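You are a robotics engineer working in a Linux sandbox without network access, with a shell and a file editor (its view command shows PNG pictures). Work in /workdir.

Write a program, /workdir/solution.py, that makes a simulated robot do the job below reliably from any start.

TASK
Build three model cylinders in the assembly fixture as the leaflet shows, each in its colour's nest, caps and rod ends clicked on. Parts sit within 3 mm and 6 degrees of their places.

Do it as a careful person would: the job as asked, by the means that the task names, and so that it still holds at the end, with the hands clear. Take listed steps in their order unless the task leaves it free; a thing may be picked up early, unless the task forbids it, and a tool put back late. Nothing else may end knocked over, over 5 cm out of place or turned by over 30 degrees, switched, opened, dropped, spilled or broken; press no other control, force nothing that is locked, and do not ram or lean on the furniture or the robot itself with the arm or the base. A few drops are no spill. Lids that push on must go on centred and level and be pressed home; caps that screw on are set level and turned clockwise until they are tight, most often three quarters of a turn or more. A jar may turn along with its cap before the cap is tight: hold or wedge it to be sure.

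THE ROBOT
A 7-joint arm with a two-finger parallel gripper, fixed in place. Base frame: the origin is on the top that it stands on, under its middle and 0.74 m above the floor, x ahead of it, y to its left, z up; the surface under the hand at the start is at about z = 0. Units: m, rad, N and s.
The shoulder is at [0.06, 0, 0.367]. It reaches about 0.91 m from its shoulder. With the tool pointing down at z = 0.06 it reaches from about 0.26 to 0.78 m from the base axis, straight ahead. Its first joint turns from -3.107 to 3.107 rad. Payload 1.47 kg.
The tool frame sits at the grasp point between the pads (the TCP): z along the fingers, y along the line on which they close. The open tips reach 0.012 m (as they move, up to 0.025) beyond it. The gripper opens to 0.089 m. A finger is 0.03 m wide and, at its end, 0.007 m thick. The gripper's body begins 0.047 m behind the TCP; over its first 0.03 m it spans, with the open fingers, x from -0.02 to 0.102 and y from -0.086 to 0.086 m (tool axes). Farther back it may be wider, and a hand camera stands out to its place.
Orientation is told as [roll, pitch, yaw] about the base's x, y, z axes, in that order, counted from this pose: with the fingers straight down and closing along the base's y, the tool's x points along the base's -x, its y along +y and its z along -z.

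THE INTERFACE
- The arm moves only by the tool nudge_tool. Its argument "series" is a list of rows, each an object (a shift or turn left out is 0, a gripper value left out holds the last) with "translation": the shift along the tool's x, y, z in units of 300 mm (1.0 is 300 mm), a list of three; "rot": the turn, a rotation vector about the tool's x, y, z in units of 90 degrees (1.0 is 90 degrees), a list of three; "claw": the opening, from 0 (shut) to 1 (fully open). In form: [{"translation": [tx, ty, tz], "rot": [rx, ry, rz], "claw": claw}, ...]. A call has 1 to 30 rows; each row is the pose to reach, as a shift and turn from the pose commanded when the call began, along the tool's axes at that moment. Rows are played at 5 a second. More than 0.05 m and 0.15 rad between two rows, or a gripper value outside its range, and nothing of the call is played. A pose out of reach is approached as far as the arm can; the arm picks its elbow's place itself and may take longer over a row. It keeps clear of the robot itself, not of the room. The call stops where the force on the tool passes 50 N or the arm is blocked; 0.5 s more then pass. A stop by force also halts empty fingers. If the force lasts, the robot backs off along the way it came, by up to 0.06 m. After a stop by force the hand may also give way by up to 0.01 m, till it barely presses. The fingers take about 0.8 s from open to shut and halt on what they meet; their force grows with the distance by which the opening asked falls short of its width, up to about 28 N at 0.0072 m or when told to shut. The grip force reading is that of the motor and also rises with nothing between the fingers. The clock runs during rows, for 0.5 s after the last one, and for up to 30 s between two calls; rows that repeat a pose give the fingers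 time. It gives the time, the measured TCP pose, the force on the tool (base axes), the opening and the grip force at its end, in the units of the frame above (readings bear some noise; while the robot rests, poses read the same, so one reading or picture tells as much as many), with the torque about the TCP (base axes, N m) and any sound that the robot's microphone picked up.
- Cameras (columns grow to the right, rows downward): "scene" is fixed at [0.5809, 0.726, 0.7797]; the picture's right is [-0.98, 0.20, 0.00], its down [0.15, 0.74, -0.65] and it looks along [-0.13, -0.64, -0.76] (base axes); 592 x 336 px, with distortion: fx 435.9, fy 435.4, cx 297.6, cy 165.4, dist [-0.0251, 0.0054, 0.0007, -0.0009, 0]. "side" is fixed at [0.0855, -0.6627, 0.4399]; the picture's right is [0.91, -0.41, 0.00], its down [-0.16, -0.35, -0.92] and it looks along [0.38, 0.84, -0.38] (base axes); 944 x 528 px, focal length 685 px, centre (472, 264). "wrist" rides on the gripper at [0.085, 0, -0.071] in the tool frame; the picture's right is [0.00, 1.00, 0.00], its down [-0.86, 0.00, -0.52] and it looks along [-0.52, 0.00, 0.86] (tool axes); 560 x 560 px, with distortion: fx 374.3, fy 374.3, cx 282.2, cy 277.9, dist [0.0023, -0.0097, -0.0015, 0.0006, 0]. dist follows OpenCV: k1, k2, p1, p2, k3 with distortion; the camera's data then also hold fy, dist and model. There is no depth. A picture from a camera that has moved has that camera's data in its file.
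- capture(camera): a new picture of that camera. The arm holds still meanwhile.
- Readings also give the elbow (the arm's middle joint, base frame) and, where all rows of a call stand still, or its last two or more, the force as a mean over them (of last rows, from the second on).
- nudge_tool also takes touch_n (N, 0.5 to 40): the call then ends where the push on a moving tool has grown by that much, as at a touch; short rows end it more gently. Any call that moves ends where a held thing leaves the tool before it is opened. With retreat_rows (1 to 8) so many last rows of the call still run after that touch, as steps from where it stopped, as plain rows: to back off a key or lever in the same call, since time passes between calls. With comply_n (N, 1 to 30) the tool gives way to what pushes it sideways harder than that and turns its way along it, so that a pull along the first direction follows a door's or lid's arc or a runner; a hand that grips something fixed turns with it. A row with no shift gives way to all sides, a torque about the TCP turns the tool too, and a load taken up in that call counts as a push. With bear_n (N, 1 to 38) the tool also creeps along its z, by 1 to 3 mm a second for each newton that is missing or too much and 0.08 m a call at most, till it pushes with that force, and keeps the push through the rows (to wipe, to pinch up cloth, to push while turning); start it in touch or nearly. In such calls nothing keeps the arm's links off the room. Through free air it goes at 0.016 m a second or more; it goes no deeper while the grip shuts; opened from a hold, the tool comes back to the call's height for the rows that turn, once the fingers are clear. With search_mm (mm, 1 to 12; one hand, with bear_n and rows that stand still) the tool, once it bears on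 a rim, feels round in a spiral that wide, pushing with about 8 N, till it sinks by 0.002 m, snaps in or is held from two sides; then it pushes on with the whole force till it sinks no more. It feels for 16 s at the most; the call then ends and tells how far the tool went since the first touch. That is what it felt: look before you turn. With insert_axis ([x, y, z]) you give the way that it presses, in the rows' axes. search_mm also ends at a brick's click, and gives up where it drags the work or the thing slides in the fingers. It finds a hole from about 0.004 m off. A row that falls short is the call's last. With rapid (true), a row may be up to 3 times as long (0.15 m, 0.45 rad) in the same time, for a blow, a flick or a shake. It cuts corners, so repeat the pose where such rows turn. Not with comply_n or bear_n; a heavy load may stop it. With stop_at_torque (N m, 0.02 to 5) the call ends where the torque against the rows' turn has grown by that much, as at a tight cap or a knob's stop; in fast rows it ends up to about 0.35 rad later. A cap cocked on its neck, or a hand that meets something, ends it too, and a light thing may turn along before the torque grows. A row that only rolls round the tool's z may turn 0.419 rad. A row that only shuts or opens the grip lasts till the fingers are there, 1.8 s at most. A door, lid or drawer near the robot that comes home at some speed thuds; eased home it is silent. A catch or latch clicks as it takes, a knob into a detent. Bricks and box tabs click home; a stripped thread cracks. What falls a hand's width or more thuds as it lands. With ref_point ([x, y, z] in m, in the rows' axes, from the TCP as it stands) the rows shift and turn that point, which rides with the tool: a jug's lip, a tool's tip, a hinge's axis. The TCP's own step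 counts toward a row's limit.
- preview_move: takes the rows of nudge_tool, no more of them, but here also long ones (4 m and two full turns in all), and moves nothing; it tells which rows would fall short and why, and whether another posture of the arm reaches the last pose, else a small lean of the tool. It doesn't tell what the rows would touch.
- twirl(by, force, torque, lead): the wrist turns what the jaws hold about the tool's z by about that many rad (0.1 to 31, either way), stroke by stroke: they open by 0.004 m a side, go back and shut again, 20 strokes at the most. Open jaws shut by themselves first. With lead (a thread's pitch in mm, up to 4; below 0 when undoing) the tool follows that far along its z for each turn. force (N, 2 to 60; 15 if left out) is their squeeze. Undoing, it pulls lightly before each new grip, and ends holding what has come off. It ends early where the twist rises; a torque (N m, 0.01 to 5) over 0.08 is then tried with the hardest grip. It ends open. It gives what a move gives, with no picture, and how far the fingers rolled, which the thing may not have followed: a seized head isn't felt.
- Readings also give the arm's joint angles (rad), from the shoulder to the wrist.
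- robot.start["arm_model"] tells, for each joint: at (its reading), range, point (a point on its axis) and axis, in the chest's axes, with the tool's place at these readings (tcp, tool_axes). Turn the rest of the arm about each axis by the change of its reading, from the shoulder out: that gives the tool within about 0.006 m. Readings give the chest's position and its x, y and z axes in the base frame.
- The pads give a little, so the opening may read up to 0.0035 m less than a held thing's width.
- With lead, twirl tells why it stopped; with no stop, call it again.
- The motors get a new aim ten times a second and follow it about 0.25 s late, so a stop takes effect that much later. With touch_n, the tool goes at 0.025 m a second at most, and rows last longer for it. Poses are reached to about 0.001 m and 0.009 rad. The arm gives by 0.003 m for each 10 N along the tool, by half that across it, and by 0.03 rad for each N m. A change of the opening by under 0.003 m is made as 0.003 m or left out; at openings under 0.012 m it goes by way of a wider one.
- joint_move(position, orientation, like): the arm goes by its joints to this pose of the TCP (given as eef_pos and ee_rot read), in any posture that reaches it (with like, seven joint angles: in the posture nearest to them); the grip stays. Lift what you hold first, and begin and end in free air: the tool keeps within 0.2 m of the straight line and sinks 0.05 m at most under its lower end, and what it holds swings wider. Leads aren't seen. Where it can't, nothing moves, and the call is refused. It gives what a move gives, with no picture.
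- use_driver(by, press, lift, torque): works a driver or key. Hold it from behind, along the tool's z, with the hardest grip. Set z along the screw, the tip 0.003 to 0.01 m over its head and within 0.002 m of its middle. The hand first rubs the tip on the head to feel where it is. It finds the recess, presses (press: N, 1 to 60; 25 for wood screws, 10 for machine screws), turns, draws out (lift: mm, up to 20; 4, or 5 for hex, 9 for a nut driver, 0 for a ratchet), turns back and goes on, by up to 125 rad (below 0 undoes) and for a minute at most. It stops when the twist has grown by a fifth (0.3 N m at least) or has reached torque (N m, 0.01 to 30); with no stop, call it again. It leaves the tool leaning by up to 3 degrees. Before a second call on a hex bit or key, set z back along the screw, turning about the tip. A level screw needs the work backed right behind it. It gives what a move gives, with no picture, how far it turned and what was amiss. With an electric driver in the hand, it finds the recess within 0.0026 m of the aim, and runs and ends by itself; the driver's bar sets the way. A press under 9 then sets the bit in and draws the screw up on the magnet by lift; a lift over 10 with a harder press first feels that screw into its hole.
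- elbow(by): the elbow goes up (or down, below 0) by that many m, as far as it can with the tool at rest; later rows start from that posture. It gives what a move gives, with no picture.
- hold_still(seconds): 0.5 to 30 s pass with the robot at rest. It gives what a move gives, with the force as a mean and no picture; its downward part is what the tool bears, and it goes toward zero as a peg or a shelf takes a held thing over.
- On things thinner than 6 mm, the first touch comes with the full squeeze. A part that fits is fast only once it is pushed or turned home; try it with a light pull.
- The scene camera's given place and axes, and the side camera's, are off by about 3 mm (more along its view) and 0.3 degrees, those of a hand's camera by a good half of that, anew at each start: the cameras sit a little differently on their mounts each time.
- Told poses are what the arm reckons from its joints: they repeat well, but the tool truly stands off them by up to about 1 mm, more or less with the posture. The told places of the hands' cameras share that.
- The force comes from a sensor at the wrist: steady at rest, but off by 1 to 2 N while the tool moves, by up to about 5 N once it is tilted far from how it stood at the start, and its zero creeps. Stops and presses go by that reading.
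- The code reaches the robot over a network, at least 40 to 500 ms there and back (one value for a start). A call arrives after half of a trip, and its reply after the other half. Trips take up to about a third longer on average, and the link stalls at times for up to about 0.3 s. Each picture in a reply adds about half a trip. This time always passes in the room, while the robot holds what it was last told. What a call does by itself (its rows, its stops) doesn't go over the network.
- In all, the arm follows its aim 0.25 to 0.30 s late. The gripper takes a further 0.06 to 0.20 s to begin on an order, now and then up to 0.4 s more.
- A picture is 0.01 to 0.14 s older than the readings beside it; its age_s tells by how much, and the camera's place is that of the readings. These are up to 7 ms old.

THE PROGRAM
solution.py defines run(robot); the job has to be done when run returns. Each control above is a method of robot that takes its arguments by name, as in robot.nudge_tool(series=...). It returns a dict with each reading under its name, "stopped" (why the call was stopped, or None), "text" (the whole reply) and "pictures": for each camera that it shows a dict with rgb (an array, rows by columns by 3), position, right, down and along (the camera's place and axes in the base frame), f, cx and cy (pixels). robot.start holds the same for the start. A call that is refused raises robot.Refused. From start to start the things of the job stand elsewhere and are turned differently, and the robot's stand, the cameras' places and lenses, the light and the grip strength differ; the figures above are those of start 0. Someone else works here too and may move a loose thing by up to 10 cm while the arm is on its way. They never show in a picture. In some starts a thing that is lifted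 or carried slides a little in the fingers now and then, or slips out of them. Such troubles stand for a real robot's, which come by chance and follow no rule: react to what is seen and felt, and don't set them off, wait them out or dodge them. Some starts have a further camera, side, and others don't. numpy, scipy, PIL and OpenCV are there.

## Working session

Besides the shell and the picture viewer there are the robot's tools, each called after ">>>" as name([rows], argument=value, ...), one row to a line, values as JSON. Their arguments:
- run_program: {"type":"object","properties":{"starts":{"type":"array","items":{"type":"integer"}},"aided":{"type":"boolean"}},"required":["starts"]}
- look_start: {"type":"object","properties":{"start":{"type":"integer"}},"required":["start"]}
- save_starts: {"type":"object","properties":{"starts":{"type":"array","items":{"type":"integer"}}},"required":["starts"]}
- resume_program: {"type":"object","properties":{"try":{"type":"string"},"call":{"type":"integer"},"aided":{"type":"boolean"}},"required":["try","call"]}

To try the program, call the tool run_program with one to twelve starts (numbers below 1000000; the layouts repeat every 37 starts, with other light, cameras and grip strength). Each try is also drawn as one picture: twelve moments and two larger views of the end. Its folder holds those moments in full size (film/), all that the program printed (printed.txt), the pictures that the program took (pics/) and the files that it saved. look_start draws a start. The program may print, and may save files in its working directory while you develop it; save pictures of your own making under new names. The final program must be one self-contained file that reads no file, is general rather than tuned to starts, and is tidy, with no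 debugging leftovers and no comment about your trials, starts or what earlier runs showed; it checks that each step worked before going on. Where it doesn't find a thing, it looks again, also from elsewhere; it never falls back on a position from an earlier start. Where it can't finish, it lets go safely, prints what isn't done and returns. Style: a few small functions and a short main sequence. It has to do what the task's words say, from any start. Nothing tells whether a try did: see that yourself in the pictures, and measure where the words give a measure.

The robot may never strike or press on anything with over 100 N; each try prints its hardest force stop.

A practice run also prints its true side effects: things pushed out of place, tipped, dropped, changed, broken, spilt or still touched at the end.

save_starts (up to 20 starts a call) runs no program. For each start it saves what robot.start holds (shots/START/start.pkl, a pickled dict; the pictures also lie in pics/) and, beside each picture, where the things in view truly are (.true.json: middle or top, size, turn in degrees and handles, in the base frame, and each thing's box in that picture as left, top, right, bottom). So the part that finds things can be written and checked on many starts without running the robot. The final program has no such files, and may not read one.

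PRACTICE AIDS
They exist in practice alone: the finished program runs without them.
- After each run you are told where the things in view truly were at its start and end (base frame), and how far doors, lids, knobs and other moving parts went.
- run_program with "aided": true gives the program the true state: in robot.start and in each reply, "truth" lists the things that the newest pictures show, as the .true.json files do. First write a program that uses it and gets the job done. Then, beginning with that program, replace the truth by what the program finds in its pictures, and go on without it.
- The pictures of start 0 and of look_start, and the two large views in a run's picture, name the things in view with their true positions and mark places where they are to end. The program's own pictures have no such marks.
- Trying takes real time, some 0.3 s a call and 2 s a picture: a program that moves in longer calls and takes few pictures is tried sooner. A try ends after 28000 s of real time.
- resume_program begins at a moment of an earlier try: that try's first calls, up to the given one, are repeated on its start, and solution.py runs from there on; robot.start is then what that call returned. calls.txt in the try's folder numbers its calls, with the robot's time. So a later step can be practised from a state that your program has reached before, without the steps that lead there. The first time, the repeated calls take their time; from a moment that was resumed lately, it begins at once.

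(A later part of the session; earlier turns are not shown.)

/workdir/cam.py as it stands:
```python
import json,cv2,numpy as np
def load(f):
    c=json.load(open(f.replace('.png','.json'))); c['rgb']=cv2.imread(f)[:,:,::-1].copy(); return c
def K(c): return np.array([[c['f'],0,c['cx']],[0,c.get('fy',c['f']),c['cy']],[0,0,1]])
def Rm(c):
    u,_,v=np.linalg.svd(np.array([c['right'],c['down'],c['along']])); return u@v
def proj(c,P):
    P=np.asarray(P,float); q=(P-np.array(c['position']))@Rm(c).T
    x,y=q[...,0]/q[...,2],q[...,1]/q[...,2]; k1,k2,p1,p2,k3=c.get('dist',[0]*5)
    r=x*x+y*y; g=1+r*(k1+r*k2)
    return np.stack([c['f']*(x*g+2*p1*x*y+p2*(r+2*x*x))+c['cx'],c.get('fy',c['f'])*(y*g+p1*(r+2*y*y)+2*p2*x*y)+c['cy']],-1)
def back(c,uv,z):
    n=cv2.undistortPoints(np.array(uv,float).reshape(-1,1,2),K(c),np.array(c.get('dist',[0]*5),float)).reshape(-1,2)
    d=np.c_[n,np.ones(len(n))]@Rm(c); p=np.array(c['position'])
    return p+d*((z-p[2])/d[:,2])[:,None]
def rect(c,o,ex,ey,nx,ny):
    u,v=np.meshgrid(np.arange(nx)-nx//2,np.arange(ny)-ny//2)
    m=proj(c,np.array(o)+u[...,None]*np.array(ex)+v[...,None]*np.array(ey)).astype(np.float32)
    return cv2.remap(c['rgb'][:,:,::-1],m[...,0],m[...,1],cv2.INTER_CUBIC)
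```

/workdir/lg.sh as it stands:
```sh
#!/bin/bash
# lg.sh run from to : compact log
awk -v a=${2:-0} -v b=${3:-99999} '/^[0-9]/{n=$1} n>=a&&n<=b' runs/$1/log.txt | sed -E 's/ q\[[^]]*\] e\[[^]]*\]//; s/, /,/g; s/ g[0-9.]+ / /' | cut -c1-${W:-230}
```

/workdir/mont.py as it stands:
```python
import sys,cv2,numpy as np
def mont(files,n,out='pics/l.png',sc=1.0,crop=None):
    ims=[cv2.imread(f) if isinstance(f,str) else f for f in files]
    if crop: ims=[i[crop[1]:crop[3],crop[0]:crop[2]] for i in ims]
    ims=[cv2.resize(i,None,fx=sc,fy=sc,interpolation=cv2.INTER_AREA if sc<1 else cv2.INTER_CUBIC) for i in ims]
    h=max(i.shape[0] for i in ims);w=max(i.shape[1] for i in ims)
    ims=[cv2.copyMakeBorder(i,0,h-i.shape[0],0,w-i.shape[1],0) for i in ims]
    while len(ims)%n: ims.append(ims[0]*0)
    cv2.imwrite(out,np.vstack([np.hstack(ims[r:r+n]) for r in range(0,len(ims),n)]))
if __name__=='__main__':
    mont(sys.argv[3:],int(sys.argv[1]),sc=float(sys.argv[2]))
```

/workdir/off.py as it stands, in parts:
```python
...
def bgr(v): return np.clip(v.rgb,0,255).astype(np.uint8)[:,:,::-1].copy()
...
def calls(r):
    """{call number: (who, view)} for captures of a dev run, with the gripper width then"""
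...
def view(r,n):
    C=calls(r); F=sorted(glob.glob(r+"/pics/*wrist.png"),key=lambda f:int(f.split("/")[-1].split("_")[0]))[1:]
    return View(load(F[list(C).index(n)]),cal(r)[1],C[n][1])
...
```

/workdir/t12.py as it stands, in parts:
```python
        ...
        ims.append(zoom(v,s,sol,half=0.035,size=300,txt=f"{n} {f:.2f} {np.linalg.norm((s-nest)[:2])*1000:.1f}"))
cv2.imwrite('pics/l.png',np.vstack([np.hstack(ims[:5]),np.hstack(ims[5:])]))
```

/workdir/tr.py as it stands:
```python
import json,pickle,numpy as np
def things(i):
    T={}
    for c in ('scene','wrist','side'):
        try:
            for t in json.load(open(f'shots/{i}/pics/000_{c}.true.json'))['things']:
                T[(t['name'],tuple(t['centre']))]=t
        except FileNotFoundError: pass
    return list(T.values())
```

>>> run_program(starts=[1,2,3,7])

```text
start 1: the program ran to its end; ended at 760 s after 391 calls; force stops 0; side effects: none; picture: runs/015_start1/film.png
truly, at the start (base frame, m): red housing middle [0.614, 0.066, 0.013], turned -5.0 degrees; large piston middle [0.49, 0.2, 0.024], turned -111.0 degrees; short spring middle [0.731, 0.239, 0.006], turned 37.0 degrees; black housing middle [0.646, 0.452, 0.013], turned -15.0 degrees; small piston middle [0.673, 0.294, 0.024], turned 167.0 degrees; short spring middle [0.491, -0.026, 0.006], turned -51.0 degrees; silver housing middle [0.674, 0.111, 0.013], turned -137.0 degrees; large piston middle [0.559, 0.017, 0.024], turned -48.0 degrees; short spring middle [0.392, 0.241, 0.006], turned 69.0 degrees; blue cap middle [0.346, 0.072, 0.006], turned 36.0 degrees; rod end middle [0.514, -0.114, 0.009], turned -178.0 degrees; blue cap middle [0.351, 0.157, 0.006], turned 129.0 degrees; rod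 end middle [0.359, -0.21, 0.009], turned 151.0 degrees; blue cap middle [0.417, -0.111, 0.006], turned -151.0 degrees; rod end middle [0.304, -0.06, 0.009], turned -132.0 degrees; leaflet middle [0.722, -0.093, 0.133], turned -133.0 degrees
truly, at the end (base frame, m): red housing middle [0.529, 0.143, 0.022], turned -57.0 degrees; large piston middle [0.53, 0.143, 0.037], turned -179.0 degrees; short spring middle [0.531, 0.142, 0.025], turned -48.0 degrees; black housing middle [0.477, 0.09, 0.022], turned -93.0 degrees; small piston middle [0.477, 0.09, 0.037], turned 102.0 degrees; short spring middle [0.423, 0.036, 0.025], turned -92.0 degrees; silver housing middle [0.423, 0.037, 0.022], turned 171.0 degrees; large piston middle [0.423, 0.037, 0.037], turned -94.0 degrees; short spring middle [0.477, 0.088, 0.025], turned -3.0 degrees; blue cap middle [0.477, 0.09, 0.037], turned 22.0 degrees; rod end middle [0.53, 0.143, 0.061], turned 129.0 degrees; blue cap middle [0.423, 0.037, 0.037], turned 55.0 degrees; rod end middle [0.477, 0.09, 0.061], turned 150.0 degrees; blue cap middle [0.529, 0.143, 0.037], turned 179.0 degrees; rod end middle [0.484, -0.049, 0.009], turned 126.0 degrees; leaflet middle [0.722, -0.093, 0.133], turned -133.0 degrees
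Not done: the rod end can't be picked up

start 2: the program ran to its end; ended at 499 s after 284 calls; force stops 0; side effects: none; picture: runs/015_start2/film.png
truly, at the start (base frame, m): red housing middle [0.422, 0.112, 0.013], turned -62.0 degrees; large piston middle [0.676, 0.336, 0.024], turned 13.0 degrees; short spring middle [0.832, 0.06, 0.006], turned -85.0 degrees; black housing middle [0.525, 0.087, 0.013], turned -155.0 degrees; small piston middle [0.608, 0.244, 0.024], turned -140.0 degrees; short spring middle [0.32, 0.307, 0.006], turned -162.0 degrees; silver housing middle [0.69, 0.093, 0.013], turned -62.0 degrees; large piston middle [0.544, 0.016, 0.024], turned -151.0 degrees; short spring middle [0.46, 0.032, 0.006], turned 29.0 degrees; blue cap middle [0.508, 0.257, 0.006], turned 83.0 degrees; rod end middle [0.309, 0.093, 0.009], turned 2.0 degrees; blue cap middle [0.238, 0.127, 0.006], turned -26.0 degrees; rod end middle [0.251, 0.317, 0.009], turned -127.0 degrees; blue cap middle [0.381, 0.278, 0.006], turned -66.0 degrees; rod end middle [0.168, 0.066, 0.009], turned -21.0 degrees; leaflet middle [0.45, -0.136, 0.133], turned 180.0 degrees
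truly, at the end (base frame, m): red housing middle [0.526, 0.177, 0.022], turned -57.0 degrees; large piston middle [0.526, 0.177, 0.037], turned 74.0 degrees; black housing middle [0.45, 0.176, 0.022], turned -72.0 degrees; small piston middle [0.45, 0.176, 0.037], turned -73.0 degrees; short spring middle [0.525, 0.179, 0.025], turned -128.0 degrees; silver housing middle [0.376, 0.177, 0.022], turned 22.0 degrees; large piston middle [0.376, 0.177, 0.037], turned -60.0 degrees; short spring middle [0.377, 0.177, 0.025], turned 115.0 degrees; blue cap middle [0.376, 0.177, 0.037], turned 100.0 degrees; rod end middle [0.526, 0.177, 0.061], turned 69.0 degrees; blue cap middle [0.45, 0.176, 0.037], turned 27.0 degrees; rod end middle [0.45, 0.176, 0.061], turned -97.0 degrees; blue cap middle [0.526, 0.177, 0.038], turned -21.0 degrees; rod end middle [0.376, 0.177, 0.061], turned 72.0 degrees; leaflet middle [0.45, -0.136, 0.133], turned 180.0 degrees

start 3: the program ran to its end; ended at 389 s after 209 calls; force stops 0; side effects: none; picture: runs/015_start3/film.png
truly, at the start (base frame, m): red housing middle [0.268, 0.341, 0.013], turned -16.0 degrees; large piston middle [0.152, 0.299, 0.024], turned 73.0 degrees; short spring middle [0.259, 0.289, 0.006], turned 152.0 degrees; black housing middle [0.12, 0.437, 0.013], turned 32.0 degrees; small piston middle [0.359, 0.296, 0.024], turned -130.0 degrees; short spring middle [0.601, 0.139, 0.006], turned -123.0 degrees; silver housing middle [0.253, 0.108, 0.013], turned 157.0 degrees; large piston middle [0.393, 0.087, 0.024], turned -111.0 degrees; short spring middle [0.352, 0.389, 0.006], turned -161.0 degrees; blue cap middle [0.634, 0.283, 0.006], turned -51.0 degrees; rod end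 middle [0.564, 0.293, 0.009], turned 82.0 degrees; blue cap middle [0.576, 0.014, 0.006], turned -155.0 degrees; rod end middle [0.729, 0.085, 0.009], turned -24.0 degrees; blue cap middle [0.469, 0.309, 0.006], turned -108.0 degrees; rod end middle [0.562, 0.386, 0.009], turned -96.0 degrees
truly, at the end (base frame, m): red housing middle [0.375, 0.223, 0.022], turned 13.0 degrees; large piston middle [0.525, 0.222, 0.037], turned 88.0 degrees; short spring middle [0.375, 0.224, 0.025], turned -167.0 degrees; black housing middle [0.45, 0.223, 0.022], turned 39.0 degrees; small piston middle [0.45, 0.222, 0.037], turned -85.0 degrees; short spring middle [0.411, 0.159, 0.008], turned -32.0 degrees; silver housing middle [0.525, 0.222, 0.022], turned -142.0 degrees; large piston middle [0.375, 0.223, 0.037], turned -36.0 degrees; short spring middle [0.352, 0.389, 0.006], turned -161.0 degrees; blue cap middle [0.634, 0.283, 0.006], turned -51.0 degrees; rod end middle [0.564, 0.293, 0.009], turned 82.0 degrees; blue cap middle [0.576, 0.014, 0.006], turned -155.0 degrees; rod end middle [0.729, 0.085, 0.009], turned -24.0 degrees; blue cap middle [0.469, 0.309, 0.006], turned -108.0 degrees; rod end middle [0.562, 0.386, 0.009], turned -96.0 degrees; leaflet middle [0.45, 0.536, 0.133], turned 0.0 degrees
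Not done: the spring can't be picked up

start 7: the program ran to its end; ended at 336 s after 186 calls; force stops 0; side effects: none; picture: runs/015_start7/film.png
truly, at the start (base frame, m): red housing middle [0.721, 0.166, 0.013], turned -120.0 degrees; large piston middle [0.441, 0.197, 0.024], turned -159.0 degrees; short spring middle [0.602, 0.455, 0.006], turned -79.0 degrees; black housing middle [0.747, 0.387, 0.013], turned -13.0 degrees; small piston middle [0.736, 0.242, 0.024], turned 18.0 degrees; short spring middle [0.578, 0.032, 0.006], turned -10.0 degrees; silver housing middle [0.34, 0.068, 0.013], turned -29.0 degrees; large piston middle [0.843, 0.285, 0.024], turned 76.0 degrees; short spring middle [0.488, -0.024, 0.006], turned 3.0 degrees; blue cap middle [0.554, 0.242, 0.006], turned -160.0 degrees; rod end middle [0.345, -0.088, 0.009], turned -65.0 degrees; blue cap middle [0.321, 0.001, 0.006], turned -137.0 degrees; rod end middle [0.431, -0.141, 0.009], turned 91.0 degrees; blue cap middle [0.198, -0.033, 0.006], turned 151.0 degrees; rod end middle [0.399, 0.104, 0.009], turned 100.0 degrees
truly, at the end (base frame, m): red housing middle [0.529, 0.143, 0.022], turned -166.0 degrees; large piston middle [0.529, 0.143, 0.037], turned 92.0 degrees; short spring middle [0.602, 0.455, 0.006], turned -79.0 degrees; black housing middle [0.476, 0.089, 0.022], turned -88.0 degrees; small piston middle [0.704, 0.215, 0.009], turned 102.0 degrees; short spring middle [0.578, 0.032, 0.006], turned -10.0 degrees; silver housing middle [0.423, 0.036, 0.022], turned -58.0 degrees; large piston middle [0.658, 0.259, 0.011], turned -179.0 degrees; short spring middle [0.488, -0.024, 0.006], turned 3.0 degrees; blue cap middle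 [0.554, 0.242, 0.006], turned -160.0 degrees; rod end middle [0.345, -0.088, 0.009], turned -65.0 degrees; blue cap middle [0.321, 0.001, 0.006], turned -137.0 degrees; rod end middle [0.431, -0.141, 0.009], turned 91.0 degrees; blue cap middle [0.198, -0.033, 0.006], turned 151.0 degrees; rod end middle [0.399, 0.104, 0.009], turned 100.0 degrees
Not done: no small piston is to be found
```

```bash
cd /workdir; for s in 1 2 3 7; do echo "== $s"; grep -n "DROPPED\|left the tool\|heard: [^s]\|^## inhand\|^## seated\|^## lowered" runs/015_start$s/log.txt | sed -E 's/ q\[[^]]*\] e\[[^]]*\]//; s/, /,/g' | awk '{printf "%s\n", substr($0,1,170)}' | grep -v "xxx" | grep "DROPPED\|left the\|heard" ; done
```

```text
== 1
172:136 t272.1 nudge move<pick<fetch  p[0.7208,0.2348,0.0985] r[0.0,0.0,-2.752] F[-0.3,-0.1,0.0] w0.0 g23.0 ['stopped in row 4: the held thing left the tool; the commande
349:270 t535.2 nudge move<travel<carry  p[0.4252,-0.0643,0.1053] r[0.007,-0.007,2.534] F[-0.2,0.0,-0.1] w0.0 g22.6 ['heard: thud','stopped in row 7: the held thing left t
351:## DROPPED rod end [0.4253,-0.0643,0.1054]
== 2
== 3
161:128 t248.6 nudge move<travel<carry  p[0.3903,0.1755,0.105] r[0.0,-0.002,-1.571] F[-0.9,0.2,-0.6] w0.0 g22.4 ['stopped in row 15: the held thing left the tool; the com
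162:## DROPPED spring [0.3903,0.1755,0.105]
== 7
40:37 t71.2 nudge move<pick<fetch  p[0.7197,0.1658,0.1079] r[0.0,0.002,-2.876] F[0.3,-0.1,0.0] w0.0 g22.5 ['stopped in row 5: the held thing left the tool; the commanded 
129:107 t203.2 nudge move<travel<carry  p[0.6166,0.2107,0.1135] r[0.0,0.648,-2.784] F[0.2,-0.1,0.0] w0.0 g22.5 ['stopped in row 17: the held thing left the tool; the comm
141:117 t222.9 nudge move<travel<carry  p[0.4457,0.2005,0.1303] r[0.0,0.0,2.847] F[0.1,-0.2,0.0] w0.0 g22.5 ['heard: thud','stopped in row 8: the held thing left the tool
142:## DROPPED large piston [0.4457,0.2005,0.1303]
179:147 t275.9 nudge move<travel<carry  p[0.6598,0.1671,0.1317] r[0.003,0.0,3.016] F[-0.1,-0.4,0.3] w0.0 g23.0 ['stopped in row 6: the held thing left the tool; the comma
180:## DROPPED small piston [0.6598,0.1671,0.1317]
```

```bash
cd /workdir; cat > sm.py <<'E'
"""one line per insertion: plan / in-hand / lowered / seated"""
import sys,re,json
for r in sys.argv[1:]:
    print('==',r); n=0; line=''
    for l in open('runs/'+r+'/log.txt'):
        m=re.match(r'(\d+) ',l)
        if m:
            n=int(m[1])
            if 'left the tool' in l: line+=f' LEFT@{n}'
            h=re.search(r'heard: ([a-z ,]+)',l)
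            if h: line+=f' <{h[1]}>'
            if 'press_home' in l and 'touch_n' in l: line+=' PRESS F'+re.search(r'F\[.*?, .*?, (.*?)\]',l)[1]
            elif 'push<' in l: line+=' push F'+re.search(r'F(\[.*?\])',l)[1].replace(' ','')
            if 'set_down' in l and 'touch_n' in l: line+=' SETDOWN'
        elif l.startswith('## plan'):
            m=re.match(r'## plan ([a-z ]+) (\[.*?\]) (\S+) (.*)',l); t=re.search(r'\),\s*(-?[0-9.]+)\)',m[4])
            line+=f" p{n}" + ('' if t and float(t[1])==0 else f"(t{t[1]})" if t else '(None)')
        elif l.startswith('## inhand'):
            m=re.match(r'## inhand ([a-z ]+) \[.*?\] (\[.*?\]) (\S+)',l); d=json.loads(m[2]); line+=f" | {m[1]} hand {d[0]:.1f},{d[1]:.1f} {float(m[3]):.2f}"
        elif l.startswith('## lowered'):
            line+=' low %.1f'%(1000*float(re.match(r'## lowered [a-z ]+ (\S+)',l)[1]))
        elif l.startswith('## seated'):
            m=re.match(r'## seated ([a-z ]+) (\[.*?\]) (\S+) ?(\S*)',l); d=json.loads(m[2]); print(line+f" seat {d[0]:.1f},{d[1]:.1f} {float(m[3]):.2f} @{n}"); line=''
        elif l.startswith('## ') and not l.startswith('## CAL'): line+=' '+l[3:].strip()[:70]
    print(line)
E
python3 sm.py 015_start1 015_start2 015_start3 015_start7
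```

```text
== 015_start1
 p30 p34 | red housing hand -0.1,0.2 0.74 low 4.8 low -0.2 seat -0.3,0.1 0.82 @45
 p45(t0.25) p49(t0.25) SETDOWN p57 p61 | black housing hand 0.4,0.1 0.69 low 0.2 seat 0.7,-0.3 0.77 @71
 p71 p75 | silver housing hand 0.0,0.1 0.69 low 0.0 seat 0.8,0.4 0.89 @85
 p85 p89 | large piston hand -0.1,-0.0 0.14 low 0.3 seat -0.1,-0.2 0.73 @99
 p99 p103 | small piston hand -0.2,1.3 0.20 low 0.2 seat 1.5,-0.6 0.59 @113
 p113 p117 | large piston hand -0.4,2.0 0.15 low 0.1 seat 0.3,-0.1 0.63 @127
 p128 p133 LEFT@136 p143 p148 | spring hand 0.8,0.0 0.51 low -0.1 seat -0.2,-0.2 0.70 @158
 p158 p162 | spring hand -0.1,0.1 0.40 low -0.3 seat 0.3,0.4 0.66 @172
 p172 p176 | spring hand 1.4,0.9 0.53 low -0.1 seat 0.9,0.8 0.61 @186
 p186 p190 | cap hand 0.1,0.0 0.90 low 1.3 <snap> push F[-5.0,-1.2,18.2] seat 0.3,-0.5 0.79 @201
 p201 p205 | cap hand 0.6,0.1 0.86 low 1.5 <snap> push F[-4.5,-0.7,18.2] seat 0.7,-0.5 0.80 @216
 p216 p220 | cap hand 0.9,0.0 0.91 low 2.2 <snap> push F[-1.6,-1.0,17.1] seat 0.3,-0.2 0.82 @231
 p231 p235 | rod end hand 0.0,0.1 0.43 low 0.8 <snap> push F[-3.1,-0.1,17.1] seat 1.2,-0.7 0.75 @246
 p246 p250 | rod end hand 4.0,0.5 0.25 low 9.5 low 3.5 <snap> push F[-4.4,-0.3,19.5] seat 1.4,-0.6 0.74 @262
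 p262 p266 LEFT@270 <thud> DROPPED rod end [0.4253, -0.0643, 0.1054] p277 p282 | rod end hand 2.0,0.9 0.17 low 9.2 low 9.1 SETDOWN p296 p300 p308 p312 p320 p324 p332 p336 p344 p348 p357 p361 p369 p373 p381 p386
== 015_start2
 p30 p34 | red housing hand -0.4,-1.0 0.73 low -0.1 seat 0.4,-0.4 0.89 @44
 p44 p48 | black housing hand -0.2,-0.9 0.71 low 0.2 seat 0.2,0.3 0.85 @58
 p58 p62 | silver housing hand 0.5,-0.9 0.64 low 1.0 seat -0.1,0.3 0.91 @72
 p73 p78 | large piston hand -0.2,-1.1 0.14 low 0.4 seat -0.1,-0.3 0.79 @88
 p88 p92 | small piston hand -0.9,0.9 0.16 low 0.4 seat 0.6,0.1 0.80 @102
 p102 p106 | large piston hand 0.1,-0.9 0.16 low 0.3 seat 0.2,-0.6 0.74 @116
 p116 p120 | spring hand 1.7,1.7 0.51 low -1.0 seat -0.1,-0.3 0.77 @130
 p130(t0.45) p134(t0.45) SETDOWN p142 p146 | spring hand 0.5,-0.6 0.51 low 0.0 seat 0.1,0.4 0.74 @156
 p156 p160 | spring hand 1.3,1.3 0.46 low -0.4 seat -0.2,0.4 0.77 @170
 p170 p174 | cap hand -0.4,-0.8 0.86 low 0.9 push F[-4.5,-1.1,19.6] <snap> seat -0.5,0.7 0.89 @186
 p187 p192 | cap hand -1.0,-0.7 0.85 low 0.6 <snap> push F[-4.4,-2.5,20.4] seat 0.5,-0.6 0.81 @203
 p203 p207 | cap hand -0.1,-0.7 0.80 low 1.9 <snap> push F[-2.8,-1.6,20.7] seat -0.6,0.2 0.87 @218
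 p218 p222 | rod end hand -0.8,-1.0 0.44 low 0.1 <snap> push F[-1.8,-0.7,15.0] seat 1.6,-0.0 0.87 @233
 p233 p237 | rod end hand -1.0,-0.9 0.40 low 5.8 low 0.5 <snap> push F[-2.7,-0.5,20.3] seat -0.2,-0.3 0.90 @250
 p252(t-0.3) p259(t-0.3) SETDOWN p267 p271 | rod end hand -0.3,-1.1 0.44 low 6.1 low 1.0 <snap> push F[-3.3,-1.5,21.7] seat 0.4,0.6 0.88 @283

== 015_start3
 p30 p34 | red housing hand -0.2,0.3 0.67 low -0.3 seat -0.3,0.1 0.89 @44
 p44 p48 | black housing hand -0.1,0.3 0.87 low -0.0 seat 0.3,0.1 0.85 @59
 p60 p65 | silver housing hand 0.6,0.4 0.68 low 0.2 seat 0.3,0.2 0.92 @75
 p75 p79 | large piston hand 0.4,1.0 0.14 low 0.4 seat -1.9,-0.1 0.50 @89
 p89 p93 | small piston hand -0.0,1.4 0.19 low 0.0 seat -0.1,0.1 0.47 @103
 p104 p109 | large piston hand -1.4,2.3 0.13 low -0.1 seat -0.8,0.4 0.60 @119
 p119 p124 LEFT@128 DROPPED spring [0.3903, 0.1755, 0.105] p134 p138 | spring hand 0.1,0.0 0.42 low -0.4 seat 0.3,-0.0 0.72 @148
 p148 p156 p164 p172 p180 p188 p196 p204
== 015_start7
 p30 p34 LEFT@37 p43 p47 | red housing hand 0.5,0.3 0.78 low 0.3 seat 0.2,0.4 0.86 @57
 p57(t0.45) p61(t0.45) SETDOWN p69 p73 | black housing hand 0.4,0.2 0.75 low 0.1 seat 0.3,0.4 0.78 @83
 p83 p87 | silver housing hand 0.6,0.3 0.71 low -0.2 seat -0.0,0.9 0.92 @97
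 p98(t0.65) p103(t0.65) LEFT@107 p109 p113 LEFT@117 <thud> DROPPED large piston [0.4457, 0.2005, 0.1303] p123 p127 | large piston hand 0.2,0.7 0.11 low 0.1 seat 0.5,0.2 0.71 @137
 p138 p143 LEFT@147 DROPPED small piston [0.6598, 0.1671, 0.1317]
```

```bash
cd /workdir; cat > t13.py <<'E'
from off import *
ims=[]
for r,n0 in (('runs/015_start1',270),('runs/015_start3',128),('runs/015_start7',117),('runs/015_start7',147)):
    ns=[n for n in calls(r) if n>n0][:3]
    for n in ns[:2]:
        im=bgr(view(r,n)); cv2.putText(im,f"{r[-6:]} {n}",(2,14),0,0.5,(255,255,0)); ims.append(cv2.resize(im,(470,470)))
cv2.imwrite('pics/l.png',np.vstack([np.hstack(ims[:4]),np.hstack(ims[4:])]))
E
python3 t13.py; W=200 ./lg.sh 015_start1 262 312
```

```text
262 capture #76 look<insert<build_in {'camera': 'wrist'} taken
## seated rod end [1.4185,-0.6156,-0.0109] 0.7425 True
## plan rod end [0.3043,-0.0594,0.0] 0.7083 (array([ 0.3043,-0.0594, 0.028 ]),np.float64(-0.03),0) 0.005
263 t520.1 nudge move<travel<look_closely  p[0.3045,-0.0595,0.1031] r[0.004,-0.004,-2.403] F[-0.4,0.3,-0.2] w0.0301 
264 capture #77 look<look_closely<pick {'camera': 'wrist'} taken
265 t523.3 nudge move<look_closely<pick  p[0.3043,-0.0592,0.103] r[0.0,0.0,2.873] F[-0.3,0.2,-0.3] w0.0301 
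266 capture #78 look<look_closely<pick {'camera': 'wrist'} taken
## plan rod end [0.3042,-0.0595,0.0] 0.8689 (array([ 0.3042,-0.0595, 0.028 ]),np.float64(-0.03),0) 0.005
267 t529.0 nudge move<pick<fetch {'touch_n': 6} p[0.3042,-0.059,0.0281] r[0.0,0.002,2.873] F[-0.3,0.2,-0.1] w0.0297 
268 t530.4 nudge grip<pick<fetch  p[0.304,-0.0591,0.0282] r[0.0,0.002,2.873] F[-0.3,0.0,0.1] w0.0178 
269 t533.2 nudge move<pick<fetch  p[0.304,-0.0597,0.1032] r[0.0,0.002,2.88] F[-0.2,0.1,-0.2] w0.0178 
270 t535.2 nudge move<travel<carry  p[0.4252,-0.0643,0.1053] r[0.007,-0.007,2.534] F[-0.2,0.0,-0.1] w0.0 ['heard: thud','stopped in row 7: the held thing left the tool; the commanded pose is now the m
271 t537.0 elbow raise_elbow<travel<carry {'by': 0.2} p[0.4255,-0.0642,0.1055] r[0.005,-0.005,2.536] F[-0.6,-0.1,-0.3] w0.0 ['out of reach,approached as far as the arm can: row 1']
## DROPPED rod end [0.4253,-0.0643,0.1054]
272 t539.2 nudge move<look_from<build_in  p[0.4309,-0.0584,0.1625] r[0.0,0.08,2.985] F[-0.4,-0.3,-0.2] w0.0886 
273 capture #79 look<look_from<build_in {'camera': 'wrist'} taken
274 t541.1 nudge move<look_from<build_in  p[0.3852,-0.0286,0.1694] r[-0.002,-0.007,3.056] F[-0.6,0.0,-0.3] w0.0886 
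275 capture #80 look<look_from<build_in {'camera': 'wrist'} taken
276 t543.2 nudge move<look_from<build_in  p[0.3835,-0.0926,0.1683] r[0.002,0.012,2.86] F[-0.5,-0.1,-0.3] w0.0886 
277 capture #81 look<look_from<build_in {'camera': 'wrist'} taken
## plan rod end [0.4872,-0.1892,0.0] 0.4521 (array([ 0.4872,-0.1892, 0.028 ]),np.float64(0.94),0) 0.0045
278 t547.8 nudge move<travel<look_closely  p[0.4869,-0.1893,0.1027] r[0.001,-0.002,2.662] F[-0.2,0.0,-0.2] w0.0301 
279 t549.3 elbow raise_elbow<travel<look_closely {'by': 0.2} p[0.4868,-0.1888,0.1029] r[0.001,0.0,2.663] F[-0.3,-0.2,-0.3] w0.0301 ['out of reach,approached as far as the arm can: row 1']
280 capture #82 look<look_closely<pick {'camera': 'wrist'} taken
281 t552.3 nudge move<look_closely<pick  p[0.4873,-0.1892,0.1029] r[0.003,-0.002,-2.616] F[-0.3,0.0,-0.4] w0.0301 
282 capture #83 look<look_closely<pick {'camera': 'wrist'} taken
## plan rod end [0.4854,-0.1895,0.0] 0.4502 (array([ 0.4854,-0.1895, 0.028 ]),np.float64(0.94),0) 0.0045
283 t558.0 nudge move<pick<fetch {'touch_n': 6} p[0.4859,-0.1895,0.0277] r[0.0,0.005,-2.618] F[-0.3,-0.2,-0.3] w0.0301 
284 t559.4 nudge grip<pick<fetch  p[0.4857,-0.1894,0.0278] r[0.0,0.005,-2.618] F[-0.4,-0.1,-0.2] w0.0168 
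285 t561.2 nudge move<pick<fetch  p[0.4849,-0.1892,0.1031] r[-0.004,-0.004,-2.625] F[-0.2,0.0,-0.6] w0.0168 
286 t565.7 nudge move<travel<carry  p[0.4227,0.0364,0.1062] r[-0.002,0.002,2.354] F[-0.1,-0.3,-0.4] w0.0168 
287 capture #84 look<sits_true<insert {'camera': 'wrist'} taken
## inhand rod end [-0.0002,-0.0,0.0279] [2.0473,0.8747,-0.001] 0.17059999704360962
288 t567.3 nudge move<insert<build_in  p[0.4229,0.0365,0.0928] r[0.0,0.002,2.354] F[-0.3,0.0,-0.3] w0.0168 
289 t568.9 nudge move<insert<build_in {'touch_n': 5} p[0.424,0.0368,0.0896] r[0.0,0.002,2.354] F[-0.4,-0.2,-0.5] w0.0168 ['stopped in row 4: the force on the tool changed by as much as was asked; the 
## lowered rod end 0.0092 [1.3302,-0.0014]
290 t570.4 nudge move<insert<build_in {'touch_n': 9} p[0.4237,0.037,0.0895] r[-0.002,0.003,2.354] F[-0.1,-0.2,1.3] w0.0168 ['stopped in row 4: the force on the tool changed by as much as was asked; th
## lowered rod end 0.0091 [1.0302,0.1986]
291 t571.5 nudge move<insert<build_in  p[0.4216,0.0366,0.1057] r[-0.002,-0.005,2.354] F[-0.4,-0.1,-0.6] w0.0168 
292 t574.1 nudge move<travel<carry  p[0.4748,-0.0236,0.102] r[0.005,-0.004,2.196] F[-0.3,0.2,-0.3] w0.0168 
293 t575.8 nudge move<set_down<build_in  p[0.4754,-0.0232,0.0428] r[0.0,0.0,2.193] F[-0.4,0.2,-0.6] w0.0168 
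294 t578.5 nudge move<set_down<build_in {'touch_n': 4} p[0.4758,-0.0238,0.0289] r[0.0,0.002,2.193] F[-0.4,-0.1,0.0] w0.0168 ['stopped in row 10: the force on the tool changed by as much as was asked; 
295 t579.7 nudge grip<let_go<set_down  p[0.4757,-0.0238,0.0288] r[0.0,0.002,2.193] F[-0.5,-0.2,-0.4] w0.0304 
296 t581.7 nudge move<let_go<set_down  p[0.4754,-0.0241,0.1148] r[0.0,0.002,2.193] F[-0.4,0.0,-0.3] w0.0304 
## plan rod end [0.4754,-0.0233,0.0] 2.0 (array([ 0.4754,-0.0233, 0.028 ]),np.float64(0.05),0) 0.005
297 t583.4 nudge move<travel<look_closely  p[0.4752,-0.0229,0.1027] r[-0.002,0.001,2.138] F[-0.4,-0.2,-0.4] w0.0304 
298 capture #85 look<look_closely<pick {'camera': 'wrist'} taken
299 t586.6 nudge move<look_closely<pick  p[0.4756,-0.0233,0.1027] r[0.002,0.0,3.137] F[-0.5,-0.1,-0.4] w0.0304 
300 capture #86 look<look_closely<pick {'camera': 'wrist'} taken
## plan rod end [0.4807,-0.0317,0.0] 0.5818 (array([ 0.4807,-0.0317, 0.028 ]),np.float64(-0.06),0) 0.005
301 t592.3 nudge move<pick<fetch {'touch_n': 6} p[0.4809,-0.0318,0.028] r[0.002,-0.001,3.009] F[-0.5,-0.1,-0.3] w0.0304 
302 t593.7 nudge grip<pick<fetch  p[0.4808,-0.0318,0.0279] r[0.002,-0.001,3.009] F[-0.5,-0.1,-0.4] w0.0224 
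303 t594.9 nudge grip<let_go<pick  p[0.4808,-0.0318,0.0279] r[0.002,-0.001,3.009] F[-0.4,-0.2,-0.5] w0.0301 
304 t596.9 nudge move<let_go<pick  p[0.4807,-0.0313,0.1152] r[0.002,0.0,3.009] F[-0.4,-0.1,-0.6] w0.0301 
305 t598.9 nudge move<look_from<find_part  p[0.451,0.0336,0.2221] r[-0.004,0.091,-3.054] F[-0.3,-0.2,-0.4] w0.0889 
306 capture #87 look<look_from<find_part {'camera': 'wrist'} taken
307 t601.1 nudge move<look_from<find_part  p[0.4455,-0.0789,0.2219] r[-0.006,0.091,2.948] F[-0.4,0.0,-0.3] w0.0889 
308 capture #88 look<look_from<find_part {'camera': 'wrist'} taken
## plan rod end [0.4797,-0.033,0.0] 0.5042 (array([ 0.4797,-0.033 , 0.028 ]),np.float64(-0.06),0) 0.005
309 t605.5 nudge move<travel<look_closely  p[0.4803,-0.0329,0.102] r[-0.002,0.002,-2.276] F[-0.3,-0.1,-0.3] w0.0301 
310 capture #89 look<look_closely<pick {'camera': 'wrist'} taken
311 t608.5 nudge move<look_closely<pick  p[0.4796,-0.0332,0.1026] r[0.0,-0.002,3.006] F[-0.4,0.0,-0.2] w0.0301 
312 capture #90 look<look_closely<pick {'camera': 'wrist'} taken
## plan rod end [0.4799,-0.0332,0.0] 0.4925 (array([ 0.4799,-0.0332, 0.028 ]),np.float64(-0.05),0) 0.005
```

View /workdir/pics/l.png

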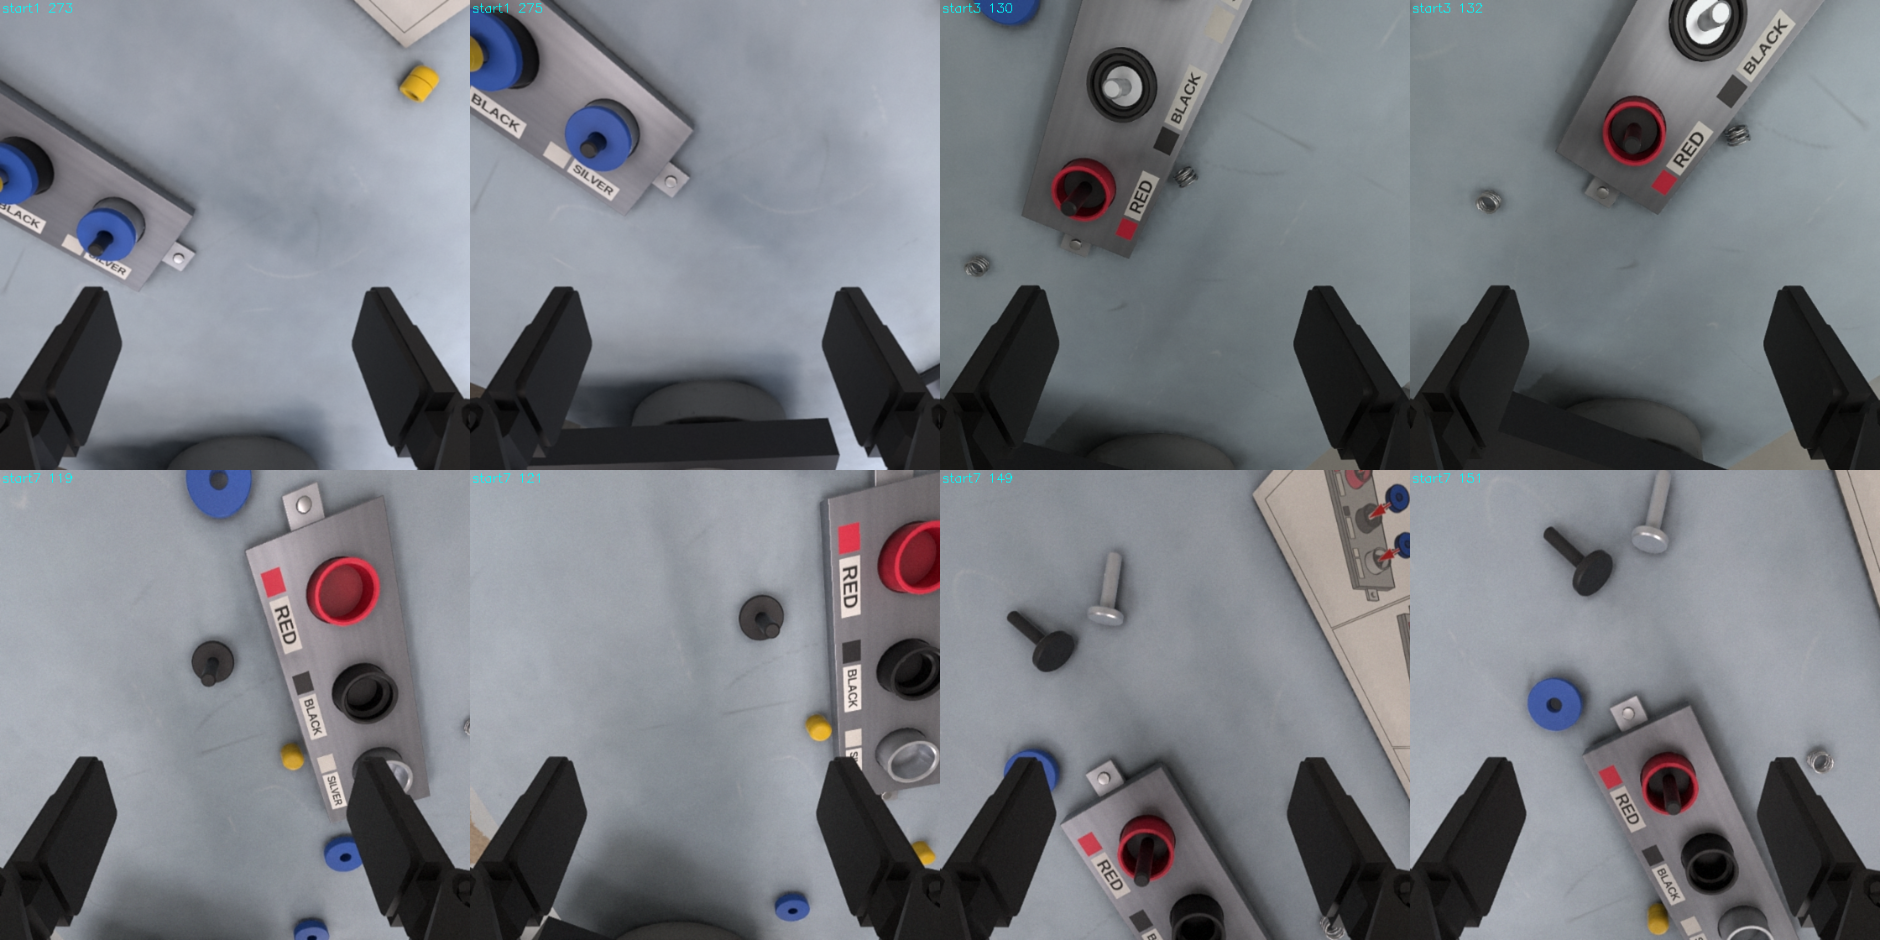

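```bash
cd /workdir; W=200 ./lg.sh 015_start2 179 187; W=200 ./lg.sh 015_start2 197 203;  W=200 ./lg.sh 015_start2 226 233; ls runs/015_start2; tail -c 1500 runs/015_start2/printed.txt
```

```text
179 t318.5 elbow raise_elbow<travel<carry {'by': 0.2} p[0.5243,0.1775,0.1069] r[-0.004,0.0,-1.574] F[-0.1,0.4,-0.1] w0.04 ['out of reach,approached as far as the arm can: row 1']
180 capture #55 look<sits_true<insert {'camera': 'wrist'} taken
## inhand cap [0.0001,-0.0,0.0289] [-0.3696,-0.7946,0.0034] 0.8629
181 t319.6 nudge move<insert<build_in  p[0.5248,0.1772,0.0933] r[-0.004,0.0,-1.574] F[0.2,0.6,0.2] w0.04 
182 t322.9 nudge move<insert<build_in {'touch_n': 5} p[0.5249,0.1769,0.0608] r[-0.004,0.0,-1.574] F[0.0,0.1,1.0] w0.04 ['stopped in row 13: the force on the tool changed by as much as was asked; the c
## lowered cap 0.0009 [0.4328,-0.1032]
183 t324.9 nudge move<push<insert {'touch_n': 26} p[0.5256,0.1774,0.0602] r[0.005,0.001,-1.574] F[-4.5,-1.1,19.6] w0.04 
184 t326.3 nudge grip<let_go<insert  p[0.525,0.1771,0.0598] r[0.004,0.001,-1.574] F[0.0,0.2,0.4] w0.0516 ['heard: snap']
185 t327.7 nudge move<let_go<insert  p[0.5229,0.1763,0.1043] r[-0.001,-0.004,-1.574] F[-0.3,0.2,-0.2] w0.0516 
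186 capture #56 look<insert<build_in {'camera': 'wrist'} taken
## seated cap [-0.5079,0.6638,0.0019] 0.89 True
187 preview_move #56 reaches<is_reachable<plan_grasp  every row is in reach
## plan cap [0.2364,0.1278,0.0] 0.812 (array([0.2364,0.1278,0.0289]),np.float64(0.02),0) 0.005
197 capture #59 look<sits_true<insert {'camera': 'wrist'} taken
## inhand cap [-0.0001,0.0,0.029] [-1.0138,-0.6936,0.0015] 0.8528
198 t350.5 nudge move<insert<build_in  p[0.4498,0.1771,0.0948] r[-0.002,0.002,-1.576] F[0.0,-0.3,0.2] w0.04 
199 t353.7 nudge move<insert<build_in {'touch_n': 5} p[0.4499,0.1773,0.0606] r[-0.002,0.0,-1.576] F[-0.1,-0.3,2.1] w0.04 
## lowered cap 0.0006 [0.4316,-0.1525]
200 t355.7 nudge move<push<insert {'touch_n': 26} p[0.45,0.1778,0.0585] r[0.005,0.0,-1.576] F[-4.4,-2.5,20.4] w0.0396 ['heard: snap']
201 t357.8 nudge grip<let_go<insert  p[0.4491,0.1777,0.0589] r[0.005,0.0,-1.576] F[-0.4,-0.1,0.3] w0.0516 
202 t359.2 nudge move<let_go<insert  p[0.4477,0.1763,0.1058] r[-0.004,0.002,-1.576] F[0.1,-0.1,0.0] w0.0516 
203 capture #60 look<insert<build_in {'camera': 'wrist'} taken
## seated cap [0.5222,-0.5683,0.0011] 0.807 True
## plan cap [0.5046,0.2587,0.0] 0.361 (array([0.5046,0.2587,0.0289]),np.float64(0.78),0) 0.0046
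226 t407.2 nudge move<travel<carry  p[0.5239,0.1769,0.106] r[0.002,0.002,-1.578] F[-0.3,0.0,-0.1] w0.018 
227 capture #67 look<sits_true<insert {'camera': 'wrist'} taken
## inhand rod end [-0.0001,-0.0,0.0278] [-0.8239,-1.017,-0.0012] 0.43650001287460327
228 t408.4 nudge move<insert<build_in  p[0.5246,0.1774,0.0926] r[0.002,0.002,-1.569] F[0.0,-0.2,0.0] w0.018 
229 t410.1 nudge move<insert<build_in {'touch_n': 5} p[0.5251,0.1773,0.0804] r[0.002,0.002,-1.569] F[-0.6,0.2,1.9] w0.018 
## lowered rod end 0.0001 [0.6322,0.1421]
230 t412.0 nudge move<push<insert {'touch_n': 26} p[0.5255,0.1783,0.0786] r[0.004,-0.004,-1.578] F[-1.8,-0.7,15.0] w0.018 ['heard: snap']
231 t413.8 nudge grip<let_go<insert  p[0.5248,0.1781,0.079] r[0.004,-0.004,-1.578] F[-0.5,-0.1,0.1] w0.0296 
232 t415.0 nudge move<let_go<insert  p[0.523,0.1764,0.1069] r[-0.008,-0.004,-1.578] F[-0.2,-0.1,-0.1] w0.0296 
233 capture #68 look<insert<build_in {'camera': 'wrist'} taken
## seated rod end [1.5565,-0.0051,-0.0077] 0.8742 True
## plan rod end [0.2499,0.3184,0.0] 0.7652 (array([0.24  ,0.3197,0.028 ]),np.float64(-1.17),0) 0.0029
calls.txt
film
film.png
log.txt
pics
printed.txt
solution.py
```

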